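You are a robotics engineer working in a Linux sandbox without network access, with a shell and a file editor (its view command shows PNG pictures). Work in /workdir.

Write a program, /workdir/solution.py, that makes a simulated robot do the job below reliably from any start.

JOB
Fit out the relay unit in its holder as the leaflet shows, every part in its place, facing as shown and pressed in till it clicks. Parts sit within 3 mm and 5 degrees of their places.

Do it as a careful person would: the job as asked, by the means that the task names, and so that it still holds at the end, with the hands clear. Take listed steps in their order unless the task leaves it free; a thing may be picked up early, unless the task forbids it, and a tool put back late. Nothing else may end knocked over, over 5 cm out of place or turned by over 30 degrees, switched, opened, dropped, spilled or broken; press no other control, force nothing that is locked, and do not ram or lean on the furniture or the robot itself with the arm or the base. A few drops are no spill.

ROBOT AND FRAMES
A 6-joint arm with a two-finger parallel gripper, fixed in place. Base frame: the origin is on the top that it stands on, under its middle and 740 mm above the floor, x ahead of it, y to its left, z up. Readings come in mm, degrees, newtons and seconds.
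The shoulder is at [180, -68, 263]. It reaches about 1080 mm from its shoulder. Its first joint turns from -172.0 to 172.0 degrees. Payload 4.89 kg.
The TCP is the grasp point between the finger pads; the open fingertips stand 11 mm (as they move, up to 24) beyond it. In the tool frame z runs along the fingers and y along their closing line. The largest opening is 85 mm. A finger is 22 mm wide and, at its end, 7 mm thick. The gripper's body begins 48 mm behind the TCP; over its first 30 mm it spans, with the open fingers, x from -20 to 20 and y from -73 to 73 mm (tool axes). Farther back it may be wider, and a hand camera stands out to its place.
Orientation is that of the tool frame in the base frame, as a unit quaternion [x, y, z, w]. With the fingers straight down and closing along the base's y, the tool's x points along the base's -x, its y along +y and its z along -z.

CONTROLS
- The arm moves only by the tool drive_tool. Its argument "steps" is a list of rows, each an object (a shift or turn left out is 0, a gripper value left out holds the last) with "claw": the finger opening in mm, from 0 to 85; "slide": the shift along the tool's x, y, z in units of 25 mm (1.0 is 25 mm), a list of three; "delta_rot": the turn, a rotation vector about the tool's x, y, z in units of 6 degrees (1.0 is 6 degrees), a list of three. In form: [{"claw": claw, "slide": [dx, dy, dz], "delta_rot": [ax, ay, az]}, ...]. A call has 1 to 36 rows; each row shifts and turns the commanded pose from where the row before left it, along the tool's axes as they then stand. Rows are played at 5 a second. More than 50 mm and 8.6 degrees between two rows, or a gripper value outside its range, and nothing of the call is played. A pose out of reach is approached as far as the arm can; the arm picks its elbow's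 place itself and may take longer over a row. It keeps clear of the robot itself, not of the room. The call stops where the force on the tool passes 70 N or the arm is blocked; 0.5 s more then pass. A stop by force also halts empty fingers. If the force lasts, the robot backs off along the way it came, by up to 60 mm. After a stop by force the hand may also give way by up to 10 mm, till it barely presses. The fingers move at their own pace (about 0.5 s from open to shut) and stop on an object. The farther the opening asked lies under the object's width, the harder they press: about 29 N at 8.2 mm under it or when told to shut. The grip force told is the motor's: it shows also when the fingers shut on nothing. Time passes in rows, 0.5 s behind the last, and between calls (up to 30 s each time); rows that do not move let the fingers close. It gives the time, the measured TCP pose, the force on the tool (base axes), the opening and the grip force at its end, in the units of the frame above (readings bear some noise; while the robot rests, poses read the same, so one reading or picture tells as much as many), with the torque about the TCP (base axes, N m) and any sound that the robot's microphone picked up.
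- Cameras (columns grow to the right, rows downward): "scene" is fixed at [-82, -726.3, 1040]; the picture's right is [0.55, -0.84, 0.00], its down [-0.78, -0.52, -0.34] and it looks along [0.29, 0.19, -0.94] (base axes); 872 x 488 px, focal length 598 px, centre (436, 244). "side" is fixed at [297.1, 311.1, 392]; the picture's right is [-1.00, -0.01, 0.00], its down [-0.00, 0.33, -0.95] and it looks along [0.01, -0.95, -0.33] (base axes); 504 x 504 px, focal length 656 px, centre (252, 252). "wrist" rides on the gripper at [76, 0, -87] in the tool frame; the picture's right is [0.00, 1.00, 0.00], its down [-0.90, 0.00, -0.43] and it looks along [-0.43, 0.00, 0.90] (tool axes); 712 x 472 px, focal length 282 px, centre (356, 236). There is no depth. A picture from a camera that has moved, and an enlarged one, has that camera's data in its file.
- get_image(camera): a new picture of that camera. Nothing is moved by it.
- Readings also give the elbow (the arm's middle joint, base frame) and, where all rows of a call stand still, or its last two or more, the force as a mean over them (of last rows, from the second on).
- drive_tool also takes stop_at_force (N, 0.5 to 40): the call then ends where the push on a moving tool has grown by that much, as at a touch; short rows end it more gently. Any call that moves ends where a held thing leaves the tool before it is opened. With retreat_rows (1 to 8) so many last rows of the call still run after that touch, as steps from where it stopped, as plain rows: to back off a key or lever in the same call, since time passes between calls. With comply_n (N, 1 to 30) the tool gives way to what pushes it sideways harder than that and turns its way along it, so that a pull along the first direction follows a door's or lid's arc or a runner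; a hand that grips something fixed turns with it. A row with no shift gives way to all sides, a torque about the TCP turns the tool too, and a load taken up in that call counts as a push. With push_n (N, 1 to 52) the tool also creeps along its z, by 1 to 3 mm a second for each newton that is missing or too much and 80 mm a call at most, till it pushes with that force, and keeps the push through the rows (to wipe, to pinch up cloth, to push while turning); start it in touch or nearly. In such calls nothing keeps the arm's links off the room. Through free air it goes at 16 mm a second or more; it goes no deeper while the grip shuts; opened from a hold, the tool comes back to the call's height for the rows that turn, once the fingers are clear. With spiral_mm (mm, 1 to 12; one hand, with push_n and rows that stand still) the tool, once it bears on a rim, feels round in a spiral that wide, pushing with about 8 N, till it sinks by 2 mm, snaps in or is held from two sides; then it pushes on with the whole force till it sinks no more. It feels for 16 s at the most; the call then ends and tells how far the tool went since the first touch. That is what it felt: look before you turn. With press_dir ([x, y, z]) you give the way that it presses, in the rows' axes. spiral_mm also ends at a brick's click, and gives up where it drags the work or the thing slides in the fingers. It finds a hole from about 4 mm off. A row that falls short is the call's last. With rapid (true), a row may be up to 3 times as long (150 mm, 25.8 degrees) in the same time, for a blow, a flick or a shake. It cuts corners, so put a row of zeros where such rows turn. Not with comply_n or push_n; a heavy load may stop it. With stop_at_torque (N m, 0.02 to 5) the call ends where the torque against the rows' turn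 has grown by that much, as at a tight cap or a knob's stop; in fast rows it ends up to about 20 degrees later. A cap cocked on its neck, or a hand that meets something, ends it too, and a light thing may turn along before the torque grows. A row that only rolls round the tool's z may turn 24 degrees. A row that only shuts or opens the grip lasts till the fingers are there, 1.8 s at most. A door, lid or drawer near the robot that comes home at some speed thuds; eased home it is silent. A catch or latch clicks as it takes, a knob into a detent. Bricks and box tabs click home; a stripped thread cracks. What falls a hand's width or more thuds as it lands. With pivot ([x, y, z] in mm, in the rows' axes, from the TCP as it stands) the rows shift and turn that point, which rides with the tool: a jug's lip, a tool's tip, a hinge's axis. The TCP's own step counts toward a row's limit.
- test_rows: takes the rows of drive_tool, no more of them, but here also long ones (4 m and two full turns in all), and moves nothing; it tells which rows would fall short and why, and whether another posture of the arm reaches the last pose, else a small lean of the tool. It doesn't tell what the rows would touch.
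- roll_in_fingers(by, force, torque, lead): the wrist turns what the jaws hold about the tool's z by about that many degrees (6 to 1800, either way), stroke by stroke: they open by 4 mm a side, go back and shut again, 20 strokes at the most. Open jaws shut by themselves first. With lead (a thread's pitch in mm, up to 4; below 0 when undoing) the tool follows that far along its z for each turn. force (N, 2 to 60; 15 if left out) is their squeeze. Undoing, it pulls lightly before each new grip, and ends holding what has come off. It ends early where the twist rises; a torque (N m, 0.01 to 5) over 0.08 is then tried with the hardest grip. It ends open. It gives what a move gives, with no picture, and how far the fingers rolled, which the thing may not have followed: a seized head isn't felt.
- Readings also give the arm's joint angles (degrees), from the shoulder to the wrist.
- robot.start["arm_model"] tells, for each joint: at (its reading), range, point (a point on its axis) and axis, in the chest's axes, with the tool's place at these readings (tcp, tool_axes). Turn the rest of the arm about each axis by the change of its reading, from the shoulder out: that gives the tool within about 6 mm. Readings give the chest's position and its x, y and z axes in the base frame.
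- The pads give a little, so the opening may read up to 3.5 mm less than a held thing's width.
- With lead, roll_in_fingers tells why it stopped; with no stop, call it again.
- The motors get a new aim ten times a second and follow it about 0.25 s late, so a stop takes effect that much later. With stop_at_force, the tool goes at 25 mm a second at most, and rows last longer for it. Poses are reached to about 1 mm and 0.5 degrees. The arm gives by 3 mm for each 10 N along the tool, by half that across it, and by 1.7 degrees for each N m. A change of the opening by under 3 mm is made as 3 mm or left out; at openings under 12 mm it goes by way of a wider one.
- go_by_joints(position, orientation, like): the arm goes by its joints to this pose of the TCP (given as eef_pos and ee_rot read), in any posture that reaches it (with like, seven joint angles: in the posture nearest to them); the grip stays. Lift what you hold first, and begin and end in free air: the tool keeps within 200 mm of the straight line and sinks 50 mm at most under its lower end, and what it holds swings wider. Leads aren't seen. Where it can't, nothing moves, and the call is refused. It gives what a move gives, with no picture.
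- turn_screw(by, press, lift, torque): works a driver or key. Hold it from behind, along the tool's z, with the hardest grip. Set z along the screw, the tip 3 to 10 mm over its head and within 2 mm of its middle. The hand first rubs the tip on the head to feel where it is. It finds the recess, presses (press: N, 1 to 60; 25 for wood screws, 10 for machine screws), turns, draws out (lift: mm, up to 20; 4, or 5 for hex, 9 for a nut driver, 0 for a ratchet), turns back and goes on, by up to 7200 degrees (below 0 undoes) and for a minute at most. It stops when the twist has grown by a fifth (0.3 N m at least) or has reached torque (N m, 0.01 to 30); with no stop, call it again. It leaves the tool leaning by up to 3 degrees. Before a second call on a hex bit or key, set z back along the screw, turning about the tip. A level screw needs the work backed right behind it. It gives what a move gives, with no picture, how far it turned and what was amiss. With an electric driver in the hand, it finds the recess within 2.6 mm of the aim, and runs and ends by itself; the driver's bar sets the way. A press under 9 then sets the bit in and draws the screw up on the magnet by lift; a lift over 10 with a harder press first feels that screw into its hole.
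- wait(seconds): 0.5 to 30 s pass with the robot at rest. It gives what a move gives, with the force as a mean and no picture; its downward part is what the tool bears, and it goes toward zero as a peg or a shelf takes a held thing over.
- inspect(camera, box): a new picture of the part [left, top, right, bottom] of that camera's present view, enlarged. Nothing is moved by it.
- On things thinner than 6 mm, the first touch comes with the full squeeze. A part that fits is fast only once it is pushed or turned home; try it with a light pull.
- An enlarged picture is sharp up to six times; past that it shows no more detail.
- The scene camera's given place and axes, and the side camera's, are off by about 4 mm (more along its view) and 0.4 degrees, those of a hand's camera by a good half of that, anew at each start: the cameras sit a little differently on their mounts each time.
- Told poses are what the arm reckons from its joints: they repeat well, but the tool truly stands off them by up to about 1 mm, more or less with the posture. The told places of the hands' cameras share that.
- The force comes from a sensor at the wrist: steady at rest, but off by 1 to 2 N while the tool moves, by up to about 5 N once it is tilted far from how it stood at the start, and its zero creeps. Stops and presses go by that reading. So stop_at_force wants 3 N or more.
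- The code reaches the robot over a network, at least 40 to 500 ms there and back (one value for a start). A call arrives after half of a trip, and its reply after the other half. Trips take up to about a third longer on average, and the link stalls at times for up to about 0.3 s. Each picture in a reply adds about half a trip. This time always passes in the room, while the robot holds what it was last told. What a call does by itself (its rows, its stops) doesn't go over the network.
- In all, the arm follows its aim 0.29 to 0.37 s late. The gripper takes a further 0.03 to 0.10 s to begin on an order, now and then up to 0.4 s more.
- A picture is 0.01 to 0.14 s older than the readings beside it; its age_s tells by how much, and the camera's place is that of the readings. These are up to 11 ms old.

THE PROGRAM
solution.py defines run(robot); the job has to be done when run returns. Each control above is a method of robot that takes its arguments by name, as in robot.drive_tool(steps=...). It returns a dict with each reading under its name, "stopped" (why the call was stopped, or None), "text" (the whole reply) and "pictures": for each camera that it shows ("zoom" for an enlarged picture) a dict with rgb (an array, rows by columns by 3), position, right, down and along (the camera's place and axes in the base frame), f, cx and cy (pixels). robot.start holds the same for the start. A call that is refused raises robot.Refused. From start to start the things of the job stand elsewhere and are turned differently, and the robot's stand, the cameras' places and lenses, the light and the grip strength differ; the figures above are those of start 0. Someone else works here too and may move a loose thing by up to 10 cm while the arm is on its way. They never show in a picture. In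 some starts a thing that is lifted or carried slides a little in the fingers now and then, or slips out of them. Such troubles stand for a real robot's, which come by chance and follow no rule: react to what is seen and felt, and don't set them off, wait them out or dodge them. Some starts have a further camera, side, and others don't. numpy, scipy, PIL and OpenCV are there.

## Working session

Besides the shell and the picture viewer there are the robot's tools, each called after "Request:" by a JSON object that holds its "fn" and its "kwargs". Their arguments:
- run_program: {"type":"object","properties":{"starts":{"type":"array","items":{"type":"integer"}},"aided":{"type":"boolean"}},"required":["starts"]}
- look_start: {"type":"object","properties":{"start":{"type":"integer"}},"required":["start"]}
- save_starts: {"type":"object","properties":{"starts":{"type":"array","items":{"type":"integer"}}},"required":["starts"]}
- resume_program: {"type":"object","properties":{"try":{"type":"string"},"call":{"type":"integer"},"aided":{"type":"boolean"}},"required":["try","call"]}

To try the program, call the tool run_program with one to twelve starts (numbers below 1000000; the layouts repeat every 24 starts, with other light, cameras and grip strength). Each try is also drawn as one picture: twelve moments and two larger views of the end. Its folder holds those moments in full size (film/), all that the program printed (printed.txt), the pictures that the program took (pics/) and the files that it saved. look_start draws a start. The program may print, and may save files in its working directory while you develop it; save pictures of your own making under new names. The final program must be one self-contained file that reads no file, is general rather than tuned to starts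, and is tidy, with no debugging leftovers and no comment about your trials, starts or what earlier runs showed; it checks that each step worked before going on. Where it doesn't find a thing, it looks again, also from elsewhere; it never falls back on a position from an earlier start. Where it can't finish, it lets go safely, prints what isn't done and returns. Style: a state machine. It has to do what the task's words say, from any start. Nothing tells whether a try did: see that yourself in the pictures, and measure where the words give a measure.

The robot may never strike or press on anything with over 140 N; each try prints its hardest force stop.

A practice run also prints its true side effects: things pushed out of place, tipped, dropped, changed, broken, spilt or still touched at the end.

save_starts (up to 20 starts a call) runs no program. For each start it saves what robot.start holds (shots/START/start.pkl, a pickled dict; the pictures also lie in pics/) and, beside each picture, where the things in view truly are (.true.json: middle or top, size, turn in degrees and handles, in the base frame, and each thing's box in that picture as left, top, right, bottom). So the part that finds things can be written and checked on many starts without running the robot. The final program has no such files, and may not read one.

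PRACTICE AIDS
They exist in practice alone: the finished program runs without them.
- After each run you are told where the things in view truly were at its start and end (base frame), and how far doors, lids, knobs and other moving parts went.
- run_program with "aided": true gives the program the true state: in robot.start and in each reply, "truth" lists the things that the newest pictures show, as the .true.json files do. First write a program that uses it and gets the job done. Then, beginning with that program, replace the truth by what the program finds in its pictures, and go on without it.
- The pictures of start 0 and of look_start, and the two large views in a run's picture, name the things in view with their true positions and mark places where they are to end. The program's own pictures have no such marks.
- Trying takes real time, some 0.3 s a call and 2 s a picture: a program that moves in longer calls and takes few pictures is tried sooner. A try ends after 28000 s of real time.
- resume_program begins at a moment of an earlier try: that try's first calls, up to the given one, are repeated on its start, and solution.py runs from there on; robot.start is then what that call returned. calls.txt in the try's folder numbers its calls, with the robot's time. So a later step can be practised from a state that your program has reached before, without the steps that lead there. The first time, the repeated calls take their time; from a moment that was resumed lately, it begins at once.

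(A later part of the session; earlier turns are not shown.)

Request:
{"fn": "run_program", "kwargs": {"starts": [190,128,149], "aided": true}}

```text
start 190: the program ran to its end; ended at 125 s after 59 calls; force stops 0; side effects: none; picture: runs/030_start190/film.png
truly, at the start (base frame, mm): power relay middle [183.0, -338.0, 18.0], turned -81.0 degrees; power relay middle [179.0, -248.0, 18.0], turned -97.0 degrees; power relay middle [253.0, -335.0, 18.0], turned -73.0 degrees; power relay middle [249.0, -245.0, 18.0], turned -92.0 degrees; blade fuse middle [219.0, -814.0, 17.0], turned -95.0 degrees; blade fuse middle [215.0, -864.0, 17.0], turned -95.0 degrees; terminal block middle [279.0, -799.0, 16.0], turned -87.0 degrees; terminal block middle [271.0, -889.0, 16.0], turned -101.0 degrees; supply block middle [334.0, -804.0, 16.0], turned -103.0 degrees; processor module middle [326.0, -889.0, 13.0], turned -90.0 degrees; heat sink middle [386.0, -809.0, 17.0], turned -83.0 degrees; buzzer middle [378.0, -894.0, 14.0], turned -95.0 degrees; relay guard middle [328.0, -286.0, 21.0], turned -85.0 degrees; leaflet middle [575.0, -526.0, 133.0], turned -89.0 degrees; relay kit tray middle [256.0, -290.0, 6.0], turned -87.0 degrees
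truly, at the end (base frame, mm): power relay middle [309.0, -470.0, 34.0], turned -90.0 degrees; power relay middle [253.0, -335.0, 18.0], turned -73.0 degrees; power relay middle [249.0, -245.0, 18.0], turned -92.0 degrees; blade fuse middle [219.0, -814.0, 17.0], turned -95.0 degrees; blade fuse middle [215.0, -864.0, 17.0], turned -95.0 degrees; terminal block middle [279.0, -799.0, 16.0], turned -87.0 degrees; terminal block middle [271.0, -889.0, 16.0], turned -101.0 degrees; supply block middle [334.0, -804.0, 16.0], turned -103.0 degrees; processor module middle [326.0, -889.0, 13.0], turned -90.0 degrees; heat sink middle [386.0, -809.0, 17.0], turned -83.0 degrees; buzzer middle [378.0, -894.0, 14.0], turned -95.0 degrees; relay guard middle [328.0, -286.0, 21.0], turned -85.0 degrees; relay unit middle [273.0, -550.0, 18.0], turned -90.0 degrees; relay kit tray middle [256.0, -290.0, 6.0], turned -87.0 degrees; leaflet middle [575.0, -526.0, 133.0], turned -89.0 degrees; small parts tray middle [297.0, -846.0, 6.0], turned -95.0 degrees
Trouble in FIND_UNIT: blind on purpose
Trouble in FIND_UNIT: blind on purpose
Trouble in FIND_UNIT: blind on purpose

start 128: the program ran to its end; ended at 119 s after 61 calls; force stops 0; side effects: none; picture: runs/030_start128/film.png
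truly, at the start (base frame, mm): power relay middle [184.0, -360.0, 18.0], turned -70.0 degrees; power relay middle [163.0, -272.0, 18.0], turned -86.0 degrees; power relay middle [252.0, -343.0, 18.0], turned -62.0 degrees; power relay middle [231.0, -256.0, 18.0], turned -81.0 degrees; blade fuse middle [145.0, -806.0, 17.0], turned -90.0 degrees; blade fuse middle [145.0, -856.0, 17.0], turned -90.0 degrees; terminal block middle [203.0, -786.0, 16.0], turned -82.0 degrees; terminal block middle [203.0, -876.0, 16.0], turned -96.0 degrees; supply block middle [258.0, -786.0, 16.0], turned -98.0 degrees; processor module middle [258.0, -871.0, 13.0], turned -85.0 degrees; heat sink middle [310.0, -786.0, 17.0], turned -78.0 degrees; buzzer middle [310.0, -871.0, 14.0], turned -90.0 degrees; relay guard middle [316.0, -281.0, 21.0], turned -74.0 degrees
truly, at the end (base frame, mm): power relay middle [309.0, -470.0, 34.0], turned -90.0 degrees; power relay middle [163.0, -272.0, 18.0], turned -86.0 degrees; power relay middle [252.0, -343.0, 18.0], turned -62.0 degrees; power relay middle [231.0, -256.0, 18.0], turned -81.0 degrees; blade fuse middle [145.0, -806.0, 17.0], turned -90.0 degrees; blade fuse middle [145.0, -856.0, 17.0], turned -90.0 degrees; terminal block middle [203.0, -786.0, 16.0], turned -82.0 degrees; terminal block middle [203.0, -876.0, 16.0], turned -96.0 degrees; supply block middle [258.0, -786.0, 16.0], turned -98.0 degrees; processor module middle [258.0, -871.0, 13.0], turned -85.0 degrees; heat sink middle [310.0, -786.0, 17.0], turned -78.0 degrees; buzzer middle [310.0, -871.0, 14.0], turned -90.0 degrees; relay guard middle [316.0, -281.0, 21.0], turned -74.0 degrees; relay unit middle [273.0, -550.0, 18.0], turned -90.0 degrees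; relay kit tray middle [246.0, -298.0, 6.0], turned -76.0 degrees; leaflet middle [564.0, -575.0, 133.0], turned -92.0 degrees
Trouble in FIND_UNIT: blind on purpose
Trouble in FIND_UNIT: blind on purpose
Trouble in FIND_UNIT: blind on purpose

start 149: the program ran to its end; ended at 112 s after 59 calls; force stops 0; side effects: none; picture: runs/030_start149/film.png
truly, at the start (base frame, mm): power relay middle [206.0, -339.0, 18.0], turned -66.0 degrees; power relay middle [178.0, -254.0, 18.0], turned -82.0 degrees; power relay middle [273.0, -317.0, 18.0], turned -58.0 degrees; power relay middle [244.0, -232.0, 18.0], turned -77.0 degrees; blade fuse middle [204.0, -806.0, 17.0], turned -113.0 degrees; blade fuse middle [185.0, -852.0, 17.0], turned -113.0 degrees; terminal block middle [266.0, -811.0, 16.0], turned -105.0 degrees; terminal block middle [230.0, -893.0, 16.0], turned -119.0 degrees; supply block middle [316.0, -833.0, 16.0], turned -121.0 degrees; processor module middle [282.0, -911.0, 13.0], turned -108.0 degrees; heat sink middle [364.0, -853.0, 17.0], turned -101.0 degrees; buzzer middle [330.0, -931.0, 14.0], turned -113.0 degrees; relay guard middle [332.0, -250.0, 21.0], turned -70.0 degrees; relay unit middle [273.0, -550.0, 18.0], turned -90.0 degrees; fuse stand middle [195.0, -829.0, 9.0], turned -113.0 degrees; small parts tray middle [268.0, -861.0, 6.0], turned -113.0 degrees
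truly, at the end (base frame, mm): power relay middle [309.0, -470.0, 34.0], turned -90.0 degrees; power relay middle [178.0, -254.0, 18.0], turned -82.0 degrees; power relay middle [273.0, -317.0, 18.0], turned -58.0 degrees; power relay middle [244.0, -232.0, 18.0], turned -77.0 degrees; blade fuse middle [204.0, -806.0, 17.0], turned -113.0 degrees; blade fuse middle [185.0, -852.0, 17.0], turned -113.0 degrees; terminal block middle [266.0, -811.0, 16.0], turned -105.0 degrees; terminal block middle [230.0, -893.0, 16.0], turned -119.0 degrees; supply block middle [316.0, -833.0, 16.0], turned -121.0 degrees; processor module middle [282.0, -911.0, 13.0], turned -108.0 degrees; heat sink middle [364.0, -853.0, 17.0], turned -101.0 degrees; buzzer middle [330.0, -931.0, 14.0], turned -113.0 degrees; relay guard middle [332.0, -250.0, 21.0], turned -70.0 degrees; relay unit middle [273.0, -550.0, 18.0], turned -90.0 degrees; relay kit tray middle [263.0, -273.0, 6.0], turned -72.0 degrees; leaflet middle [543.0, -494.0, 133.0], turned -91.0 degrees
Trouble in FIND_UNIT: blind on purpose
Trouble in FIND_UNIT: blind on purpose
Trouble in FIND_UNIT: blind on purpose
```

```bash
cd /workdir && for s in 190 128 149; do awk '/>> MEASURE/{exit} /afar|drive|test_rows|^board/' runs/025_start$s/trace.txt | cut -c1-150; echo; done
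```

```text
awk: fatal: cannot open file `runs/025_start190/trace.txt' for reading: No such file or directory
awk: fatal: cannot open file `runs/025_start128/trace.txt' for reading: No such file or directory
awk: fatal: cannot open file `runs/025_start149/trace.txt' for reading: No such file or directory
```

```bash
cd /workdir && cat build.sh && wc -l src/*.py main.py dev_hooks.py && ./build.sh main.py && tail -5 solution.py
```

```text
#!/bin/bash
# usage: build.sh main.py [final]
cd /workdir
if [ "$2" = final ]; then cat src/[a-e]_*.py $1 | grep -v '  # dev$' > solution.py
else cat src/[a-e]_*.py $1 dev_hooks.py > solution.py; fi
python3 -m py_compile solution.py && wc -l solution.py
  304 src/a_geometry.py
  173 src/b_things.py
  425 src/c_vision.py
  203 src/d_arm.py
  217 src/e_plan.py
  520 main.py
  113 dev_hooks.py
 1955 total
1955 solution.py
            _run(spy)
    except _Enough:
        pass
    finally:
        _pickle.dump(_LOG, open('log.pkl', 'wb'))
```

```bash
cd /workdir && cat main.py
```

```text
# --------------------------------------------------------------------------------------
# The job
# --------------------------------------------------------------------------------------

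SEEN, SEEN_AFAR, SURELY_SEEN = 0.45, 0.5, 0.58
PUSHES = (15, 25, 35, 45)
TRIES_A_STEP, TRIES_A_GRASP = 36, 3
KINDS = sorted(dict.fromkeys(step.kind for step in STEPS), key=lambda kind: -kind.shape.radius)


class State(Enum):
    FIND_UNIT = auto()
    STAND_BACK = auto()
    OVERVIEW = auto()
    MEASURE = auto()
    SURVEY = auto()
    CHOOSE = auto()
    SEARCH = auto()
    READ_RATING = auto()
    FIND_ROOM = auto()
    DRAG = auto()
    APPROACH = auto()
    GRASP = auto()
    CARRY = auto()
    SET_DOWN = auto()
    ALIGN = auto()
    PRESS = auto()
    RELEASE = auto()
    TAMP = auto()
    RECOVER = auto()
    LEAVE = auto()
    END = auto()


# Where to go on after trouble in a state; from all others it is RECOVER.
AFTER_TROUBLE = {State.FIND_UNIT: State.STAND_BACK, State.STAND_BACK: State.FIND_UNIT,
                 State.OVERVIEW: State.FIND_UNIT, State.MEASURE: State.OVERVIEW,
                 State.SURVEY: State.SURVEY, State.SEARCH: State.SURVEY, State.LEAVE: State.END}


def surround(place, shape, margin):
    """Points round the shape, for framing a picture."""
    corners = carry(place, shape.corners)
    return np.concatenate([corners + margin * np.array([x, y, 0]) for x, y in rectangle(2, 2)])


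def square(middle, side):
    return middle + np.c_[rectangle(side, side), np.zeros(4)]


class Job:
    """The state machine. Each state is the method of that name, and returns the next state."""

    def __init__(self, robot):
        self.robot, self.arm = robot, Arm(robot)
        self.fitted, self.tries, self.patience, self.clicks = [], 0, 0, 0
        self.rough_board = self.bench = None
        self.part = self.move = self.in_hand = self.gripped = self.last_seen = None

    def run(self):
        state = State.FIND_UNIT
        while state is not State.END:
            _say('>>', state.name, STEPS[min(len(self.fitted), len(STEPS) - 1)].name)  # dev
            try:
                state = getattr(self, state.name.lower())()
            except (Trouble, self.robot.Refused) as trouble:
                print(f"Trouble in {state.name}: {trouble}")
                self.tries += 1
                state = AFTER_TROUBLE.get(state, State.RECOVER)
            if self.tries >= TRIES_A_STEP and state is not State.END:
                state = State.LEAVE
        if len(self.fitted) < len(STEPS):
            print("Not done:", ", ".join(f"{step.kind.name} at {step.name}" for step in STEPS[len(self.fitted):]))

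    @property
    def step(self):
        return STEPS[len(self.fitted)]

    @property
    def seat(self):
        return self.bench.board @ self.step.seat

    # ---- Moving and looking ----

    def raised(self, tool, level=CLEAR_HEIGHT):
        """The tool pose, lifted till the hand and its load are above the level."""
        bottom = lowest(tool, hand_shape(round(self.arm.opening)))
        if self.in_hand is not None:
            bottom = min(bottom, lowest(tool @ self.in_hand, self.part.kind.shape))
        return shifted(tool, UP * max(0.0, level - bottom))

    def route(self, target):
        return self.raised(self.arm.place), self.raised(target), target

    def passable(self, *stations):
        poses = self.arm.way(stations)
        return all(map(self.bench.spares_leaflet, poses[1:])) and self.arm.can_go(poses)

    def go(self, *stations, **options):
        if not self.arm.move(*stations, **options):
            self.tries += TRIES_A_STEP // 3 * self.arm.knocked
            raise Trouble(self.arm.reply["stopped"] or "the arm fell short")

    def look(self, points):
        view = self.arm.look(points, self.bench.bodies(but=self.part))
        _tag(bench=_dump(self.bench), step=self.step.name, opening=self.arm.opening, mount=self.arm.mount, cast=self.arm.cast, in_hand=self.in_hand, board=self.bench.board, place=self.part and self.part.place)  # dev
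        return view

    def see(self, points, distance, **wishes):
        """Goes to where the camera sees the points, and takes a picture of them."""
        for tool in self.bench.vantages(points.mean(axis=0), distance, **wishes)[:12]:
            if self.passable(*self.route(tool)):
                self.go(*self.route(tool))
                return self.look(points)
        raise Trouble("no way to a viewpoint")

    # ---- Finding things ----

    def find_unit(self):
        """Seeks the board from afar, with the fixed camera and the hand's."""
        table = pose(self.arm.links.shoulder * (1, 1, 0))
        views = View(self.robot.get_image(camera="scene")["pictures"]["scene"]), self.arm.look()
        score, self.rough_board = best_first(Sweep([view], table, (950, 950), 6, 140).best(BOARD_AFAR, np.eye(4), 1)[0]
                                             for view in views)[0]
        _say('afar', score, _short(self.rough_board))  # dev
        if score < SEEN_AFAR:
            raise Trouble("the relay unit isn't to be seen")
        return State.OVERVIEW

    def stand_back(self):
        """Warily draws the hand up and in, and turns it, which changes what both cameras see."""
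        arm = self.arm
        self.tries += TRIES_A_STEP // 6
        outward = (arm.place[:3, 3] - arm.links.shoulder) * (1, 1, 0)
        spot = arm.place[:3, 3] - unit(outward) * np.clip(np.linalg.norm(outward) - 400, 0, 120)
        spot[2] = min(spot[2] + 100, 520)
        for swerve in (70, -140, 0):
            tool = pose(spot, tool_axes(heading(arm.place[:3, 1]) - 90 + swerve, 15))
            if arm.can_go(arm.way([tool])):
                arm.move(tool, opening=12, stop_at_force=15)
                break
        return State.FIND_UNIT

    def overview(self):
        """Goes high over the board, and finds the trays and the leaflet from there."""
        arm, board = self.arm, self.rough_board
        above = viewpoint(carry(board, (0, 50, 0)), heading(board[:3, 1]), 15 - 10 * (self.tries % 3), 450)
        swing = arm.links.swing(above[:3, 3]) - arm.links.swing(arm.place[:3, 3])
        high = shifted(arm.place, UP * max(0.0, 320 - arm.place[2, 3]))
        for share in (0, 0.2, 0.35, 0.5, 0.75):
            if arm.can_go(arm.way((arm.links.swung(high, share * swing), above))):
                self.go(arm.links.swung(high, share * swing), above, opening=12)
                break
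        view = arm.look()
        _tag(tag='over')  # dev
        score, board = Sweep([view], board, (80, 80), 3, 140).best(BOARD_AFAR, np.eye(4), 1)[0]
        scores, trays = zip(*Sweep([view], board, (450, 250), 6, 170).best(TRAY_AFAR, np.eye(4), 2, (-90, 90)))
        _say('board', score, 'trays', scores)  # dev
        if min(score, *scores) < SEEN_AFAR:
            raise Trouble("the relay unit and both trays don't show")
        arm.cast = view.cast = colour_cast(view, trays)
        view.blockers += [(board, BOARD_BODY)] + [(tray, TRAY_AFAR) for tray in trays]
        _, leaflet = Sweep([view], board @ pose((0, 190, 0)), (200, 90), 4, 220).best(LEAFLET_FOOT, np.eye(4), 1, (-30, 30))[0]
        _say('leaflet', _short(inverse(board) @ leaflet))  # dev
        self.bench = Bench(arm.links, board, trays, leaflet, self.fitted)
        return State.MEASURE

    def measure(self):
        """Looks at the board from several sides, for its exact place and the camera's."""
        bench, views = self.bench, []
        for along, side, pitch, distance in ((0, 0, 25, 260), (-50, 0, -5, 160), (50, -90, -12, 170),
                                             (-40, -90, 20, 170), (0, -140, 15, 200)):
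            tool = viewpoint(carry(bench.board, (along, 0, 25)), heading(bench.board[:3, 1]) + side, pitch, distance)
            if self.passable(*self.route(tool)):
                self.go(*self.route(tool))
                views.append(self.look(surround(bench.board, BOARD, 6)))
        if len(views) < 3:
            raise Trouble("too few views of the board")
        board, mount = calibrate(views, bench.board)
        _say('board', _short(board), 'mount', _short(mount), 'cast', self.arm.cast, len(views), support(views, BOARD, board))  # dev
        if support(views, BOARD, board) < 0.5:
            raise Trouble("the sockets don't show clearly")
        bench.board, self.arm.mount = board, mount
        return State.SURVEY

    def survey(self):
        """Looks at each tray from nearer, and notes its place and what stands in it."""
        bench, sweeps = self.bench, []
        self.part, bench.parts = None, []
        for tray in sorted(bench.trays, key=lambda tray: -np.linalg.norm(tray[:2, 3])):
            view = self.see(carry(tray, TRAY.corners * (1.05, 1.05, 3)), 290)
            _, tray = pinpoint([view], TRAY_AFAR, tray, 18, 6)
            sweeps.append(Sweep([view], flat_pose(*tray[:2, 3], 0, heading(tray[:3, 0])), (105, 130), 2, 75))
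            _say('tray', _short(tray))  # dev
        bench.trays = [sweep.centre for sweep in sweeps]
        for kind in KINDS:
            for score, place in self.sightings(sweeps, kind, [shifted(kind.upright, TRAY_FLOOR * UP)]):
                if score > SURELY_SEEN and bench.missing(kind) and bench.is_free(kind, place):
                    bench.parts.append(Part(kind, kind.handiest(place, bench.board)))
                    _say('found', kind.name, round(score, 2), _short(bench.parts[-1].place))  # dev
        stands = [pinpoint(sweep.views, FUSE_STAND, sweep.best(FUSE_STAND, pose(TRAY_FLOOR * UP), 1)[0][1], 9) for sweep in sweeps]
        _say('stand', [round(score, 2) for score, _ in stands])  # dev
        bench.stands = [stand for score, stand in stands if score > SEEN]
        return State.CHOOSE

    def sightings(self, sweeps, kind, rests):
        """The (merit, place) at which the sweeps' pictures may show a part of this kind, the best first."""
        roughs = best_first((score, rough, sweep) for sweep, rest in product(sweeps, rests)
                            for score, rough in sweep.best(kind.shape, rest, 4) if score > 0.3 and self.bench.is_free(kind, rough))
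        return best_first(pinpoint(sweep.views, kind.shape, rough, 9, spins=(0, 180)) for _, rough, sweep in roughs[:12])

    def search(self):
        """Looks for a part of the kind that is due: where it was last, then farther off."""
        kind, attempt, examined = self.step.kind, 3 * self.tries // TRIES_A_STEP, []
        self.part = None
        for spot in self.bench.search_spots(self.last_seen, attempt == 1):
            with suppress(Trouble):
                for middle in self.scan(kind, spot, (0, -70, 70)[attempt]):
                    if all(np.linalg.norm((middle - other)[:2]) > 15 for other in examined):
                        examined.append(middle)
                        if self.examine(kind, middle):
                            return State.CHOOSE
        self.tries += TRIES_A_STEP // 3
        raise Trouble(f"no {kind.name} is to be seen")

    def scan(self, kind, spot, side):
        """Looks at the bench round a spot; returns the points at which the part may lie, the likeliest first."""
        view = self.see(square(spot, 280), 290, pitch=15, side=side)
        _tag(tag='search')  # dev
        floors = [TRAY_FLOOR] + [SOCKET_RIM] * bool(np.linalg.norm(spot - self.bench.board[:3, 3]) < 260)
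        rests = [shifted(rest, floor * UP) for floor in floors for rest in [kind.upright, *kind.rests]]
        found = self.sightings([Sweep([view], pose(spot), (180, 180), 2, 80)], kind, rests)
        _say('search', [(round(m, 2), carry(p, kind.shape.middle).round()) for m, p in found if m > 0.3])  # dev
        return [carry(place, kind.shape.middle) for score, place in found if score > 0.3]

    def examine(self, kind, near):
        """Looks at a spot from three sides, and notes the part if it lies there."""
        views, points = [], square(near, 2 * kind.shape.radius + 40)
        for pitch, side in ((11, 0), (-15, -60), (-15, 60)):
            views.append(self.see(points, 170 + kind.shape.radius, pitch=pitch, side=side, unlike=views))
            _tag(tag='close', near=near)  # dev
        score, place = locate(views, kind, near)
        _say('close', round(score, 2), _short(place), place[2, :3], lowest(place, kind.shape))  # dev
        if score > SEEN and self.bench.is_free(kind, place):
            self.bench.parts.append(Part(kind, kind.handiest(place, self.bench.board)))
            return True
        return False

    def find_room(self):
        """Finds a bare stretch of the table in front of the board, on which to turn a part over."""
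        patch = np.moveaxis(np.mgrid[-55:56:2.5, -55:56:2.5, 0:1], 0, -1)[:, :, 0]
        for along in (0, -80, 80):
            spot = self.bench.board @ pose((along, -170, 0))
            unevenness = clutter(self.see(carry(spot, square(np.zeros(3), 120)), 260), carry(spot, patch))
            _say('clutter', unevenness)  # dev
            if unevenness < 1.5:
                self.bench.bare_spot = spot
                return State.CHOOSE
        raise Trouble("the table in front of the board isn't bare")

    def forget_part(self, near):
        self.bench.parts.remove(self.part)
        self.part, self.in_hand, self.last_seen = None, None, near

    # ---- Taking a part ----

    def choose(self):
        """Picks the part for the step that is due, and the next move for it."""
        bench, kind = self.bench, self.step.kind
        if bench.missing(kind):
            return State.SEARCH
        self.tries += 1
        for self.part in sorted(bench.loose(kind), key=lambda part: (not part.stands, apart(part.place, bench.board)[0])):
            if not self.part.facing_known and self.part.place[2, 2] > -0.5:
                return State.READ_RATING
            if self.part.stands and self.plan(halts=()):
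                return State.APPROACH
        if bench.bare_spot is None:
            return State.FIND_ROOM
        halts = [bench.bare_spot @ flat_pose(0, 0, 0, yaw) @ rest for rest in kind.rests for yaw in range(0, 360, 45)]
        return State.APPROACH if self.plan(halts) else State.DRAG

    def plan(self, halts):
        """Takes up the best move for the part that the arm can make, if there is any."""
        for self.move in islice(Planner(self.bench, self.part, self.seat, halts).first_moves(), 12):
            start, end = self.part.place @ self.move.tool, self.move.goal @ self.move.tool
            if self.passable(*self.route(start), self.raised(start, 90), self.raised(end, 90), end):
                _say('grasp', self.part.kind.name, _short(self.part.place), 'pitch', round(pitch_of(start)), round(pitch_of(end)), 'yaw', round(heading(start[:3, 1]) - 90), 'w', self.move.width, 'z', _short(self.move.tool)[:3], 'last', self.move.last, 'goal up', self.move.goal[2, :3])  # dev
                return True
        return False

    def drag(self):
        """Draws a part that the jaws can't get round into the open, with the shut fingers on its top."""
        arm, part = self.arm, self.part
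        for tool, shift in islice(Planner(self.bench, part, self.seat).drags(), 20):
            if self.passable(*self.route(tool), shifted(tool, shift)):
                _say('drag', _short(tool), round(pitch_of(tool)), shift)  # dev
                self.go(*self.route(shifted(tool, 10 * UP)), opening=0)
                if arm.touch(shifted(tool, -3 * UP), 3):
                    arm.push(4, [STILL] * 2 + rows_along(arm.links.path(arm.place, shifted(arm.place, shift), 3)))
                arm.move(self.raised(arm.place))
                self.forget_part(part.middle + shift)
                return State.SEARCH
        self.forget_part(part.middle)
        self.tries += TRIES_A_STEP // 3
        raise Trouble(f"no way to get at the {part.kind.name}")

    def confirm(self, view):
        """Corrects the part's place by the picture; tells whether it was nearly right."""
        part, kind = self.part, self.part.kind
        _, place = pinpoint([view], kind.shape, part.place, 10, spins=(0,) if kind.rack else (0, 180))
        score, place = polish([view], kind.shape, place)
        place = kind.turned_like(place, part.place)
        _say('hover', round(score, 2), _short(inverse(part.place) @ place))  # dev
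        if score < SEEN:
            self.forget_part(part.middle)
            raise Trouble(f"the {kind.name} isn't where it was")
        distance, angle = apart(part.place, place)
        part.place = place
        return distance < 4 and angle < 6

    def read_rating(self):
        """Looks at a fuse's top, as only the rating on it tells which way the fuse faces."""
        part = self.part
        wishes = {} if part.stands else {"pitch": -40, "side": heading(part.place[:3, 2]) - heading(-self.bench.board[:3, 1])}
        views, side = [], 0
        while not side and len(views) < 3:
            views.append(self.see(surround(*part.body, 16), 160, unlike=views, **wishes))
            self.confirm(views[-1])
            side = nought_side(views[-1], part.place)
            _say('nought', side)  # dev
        if side < 0:
            part.place = part.place @ flat_pose(0, 0, 0, 180)
        part.facing_known = True
        return State.CHOOSE

    def approach(self):
        """Hovers over the part and makes sure of its place."""
        self.go(*self.route(self.raised(self.part.place @ self.move.tool)), opening=self.move.pick_opening)
        return State.GRASP if self.confirm(self.look(surround(*self.part.body, 16))) else State.CHOOSE

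    def grasp(self):
        """Lowers the fingers round the part, checks that it is between them, and shuts them."""
        arm, part, shape = self.arm, self.part, self.part.kind.shape
        tool = part.place @ self.move.tool
        self.go(self.raised(tool), shifted(tool, 25 * UP))
        arm.move(tool, step=8, stop_at_force=8)
        view = self.look(surround(*part.body, 6))
        place = fit([view], shape, part.place, (1, 1, 0.2, 0.2, 0.2, 2), (1.0, 0.7, 0.5), pose(part.middle))
        _say('at', round(merit([view], shape, place), 2), _short(inverse(part.place) @ place), 'tool off', _short(inverse(place @ self.move.tool) @ arm.place))  # dev
        if merit([view], shape, place) < 0.8 * SEEN or not arm.is_at(tool, 3.0):
            self.forget_part(part.middle)
            raise Trouble(f"the {part.kind.name} isn't between the fingers")
        part.place, in_hand = place, inverse(arm.place) @ place
        arm.grip(0)
        if not -3.6 < arm.opening - self.move.width < 1.5:
            arm.grip(self.move.pick_opening)
            self.forget_part(part.middle)
            raise Trouble(f"the grip on the {part.kind.name} is amiss")
        self.in_hand, self.gripped = in_hand, in_hand
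        self.clicks, self.patience = arm.clicks, self.tries + TRIES_A_GRASP
        return State.CARRY

    def holds(self):
        return self.in_hand is not None and self.arm.opening > self.move.width - 3.6

    def check_grip(self):
        if not self.holds():
            raise Trouble(f"the {self.part.kind.name} slipped from the fingers")

    def carry(self):
        _mishap(self)  # dev
        self.go(*self.route(self.raised(self.move.goal @ inverse(self.in_hand))), step=30)
        self.check_grip()
        return State.ALIGN if self.move.last else State.SET_DOWN

    def sight_in_hand(self, points):
        """Measures the part in the fingers, in a picture that shows the points too."""
        arm, shape = self.arm, self.part.kind.shape
        view = self.look(np.r_[surround(arm.place @ self.in_hand, shape, 8), points])
        share, place = find_in_hand(view, shape, arm.place, self.gripped)
        _say('held', round(share, 2), (carry(inverse(arm.place) @ place, shape.middle) - carry(self.gripped, shape.middle)).round(1), turn_of(inverse(arm.place) @ place @ inverse(self.gripped)).round(1))  # dev
        self.in_hand = inverse(arm.place) @ place
        view.blockers.append((place, shape))
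        return view

    def let_go(self, place):
        """Opens the fingers, with the part at this place, and rises clear of it."""
        self.arm.grip(self.move.release_opening)
        self.part.place, self.in_hand = place, None
        self.arm.move(self.raised(self.arm.place, CLEAR_HEIGHT + 5))

    def lower_onto(self, place):
        """Lowers the part till it touches down at the place."""
        tool = place @ inverse(self.in_hand)
        self.arm.move(self.raised(tool), shifted(tool, 8 * UP), step=15)
        self.arm.touch(shifted(tool, -UP), 3)

    def set_down(self):
        """Puts the part on the table, to take it anew with a better grasp."""
        self.sight_in_hand(np.empty((0, 3)))
        self.lower_onto(self.move.goal)
        self.check_grip()
        _say('down', _short(inverse(self.move.goal) @ self.arm.place @ self.in_hand))  # dev
        self.let_go(self.move.goal)
        return State.CHOOSE

    # ---- Fitting it ----

    def sight_socket(self):
        """Measures the part in the fingers and the board under it; returns the tool's pose that seats the part."""
        view = self.sight_in_hand(carry(self.seat, square(5 * UP, 75)))
        board = fit([view], BOARD, self.bench.board, (0.7, 0.7, 0.3, 0.05, 0.05, 0.2), (1.2, 0.8, 0.5), self.seat)
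        _say('board', round(support([view], BOARD, board), 2), _short(inverse(self.seat) @ board @ self.step.seat))  # dev
        self.bench.board = board
        return self.seat @ inverse(self.in_hand)

    def align(self):
        """Brings the part's foot just over its socket."""
        tool = self.sight_socket()
        self.go(self.raised(tool), shifted(tool, (self.step.depth + 8) * UP), step=15)
        self.check_grip()
        self.arm.settle(shifted(self.sight_socket(), (self.step.depth + 4) * UP))
        return State.PRESS

    def clicked(self):
        return self.arm.clicks > self.clicks

    def press(self):
        """Feels for the socket, then pushes harder by stages till the part clicks or slides in the fingers."""
        arm = self.arm
        tool = self.seat @ inverse(self.in_hand)
        arm.touch(shifted(tool, -UP), 4)
        _say('touch', _short(inverse(self.seat) @ arm.place @ self.in_hand))  # dev
        for force in PUSHES:
            if self.clicked() or arm.place[2, 3] < tool[2, 3] - 1.5:
                break
            self.check_grip()
            arm.push(force)
            _say('push', force, _short(inverse(self.seat) @ arm.place @ self.in_hand))  # dev
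            if force > 20 and arm.place[2, 3] > tool[2, 3] + 4.5 and not self.clicked():
                arm.push(force, spiral_mm=4)
                print(self.step.name, 'spiral', _short(inverse(self.seat) @ arm.place @ self.in_hand))  # dev
                if arm.place[2, 3] > tool[2, 3] + 4.5 and not self.clicked():
                    raise Trouble(f"the {self.part.kind.name} didn't enter its socket")
        return State.RELEASE

    def release(self):
        """Eases the push, lets go, and looks at how the part sits."""
        shape = self.part.kind.shape
        self.arm.push(2)
        self.let_go(self.seat)
        view = self.look(surround(self.seat, shape, 10))
        place = fit([view], shape, self.seat, (0.4, 0.4, 3, 1, 1, 1), (2, 1.5, 1.0, 0.7, 0.5))
        seen, (distance, angle) = support([view], shape, place) > SURELY_SEEN, apart(place, self.seat)
        _say('seated', round(support([view], shape, place), 2), _short(inverse(self.seat) @ place))  # dev
        if not seen and not self.clicked():
            self.forget_part(self.seat[:3, 3])
            raise Trouble(f"the {self.step.kind.name} doesn't stand in its socket")
        return self.step_done() if self.clicked() and not (seen and (distance > 2 or angle > 4)) else State.TAMP

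    def tamp(self):
        """Presses on the part's top with the shut fingers, till it clicks."""
        arm, kind = self.arm, self.part.kind
        tool = pose(carry(self.seat, kind.top) + fingertip(0) * UP, tool_axes(heading(self.seat[:3, 1])))
        self.go(*self.route(self.raised(tool, CLEAR_HEIGHT + 5)), opening=0)
        arm.touch(shifted(tool, -UP), 4, step=3)
        for force in PUSHES:
            arm.push(force)
            _say('tamp', force, arm.place[2, 3] - tool[2, 3])  # dev
            if self.clicked() and arm.place[2, 3] < tool[2, 3] + 1:
                break
        home = self.clicked() or abs(arm.place[2, 3] - tool[2, 3]) < 1
        arm.move(self.raised(arm.place, CLEAR_HEIGHT + 5))
        if not home:
            self.forget_part(self.seat[:3, 3])
            raise Trouble(f"the {kind.name} doesn't click in")
        return self.step_done()

    def step_done(self):
        self.forget_part(None)
        self.fitted.append(self.step)
        self.tries = 0
        return State.CHOOSE if len(self.fitted) < len(STEPS) else State.LEAVE

    # ---- When something has gone wrong, and the end ----

    def recover(self):
        """Goes on from what the hand now holds. A part that keeps giving trouble is put back and found anew."""
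        if self.in_hand is not None:
            self.arm.grip(0)
            if self.clicked():
                return State.RELEASE
            if self.holds() and self.tries < self.patience:
                return State.CARRY
            if self.holds():
                self.put_back()
            self.forget_part((self.arm.place @ self.gripped)[:3, 3])
        self.arm.move(self.raised(self.arm.place))
        return State.CHOOSE

    def put_back(self):
        """Lets go of the part: in its socket if it has clicked, else where it was taken from."""
        if not self.clicked():
            self.arm.move(self.raised(self.arm.place))
            self.lower_onto(self.part.place)
        self.let_go(self.part.place)

    def leave(self):
        """Empties the hand and takes it away."""
        if self.holds():
            self.put_back()
        self.arm.move(self.raised(self.arm.place, 150))
        return State.END


def run(robot):
    Job(robot).run()
```

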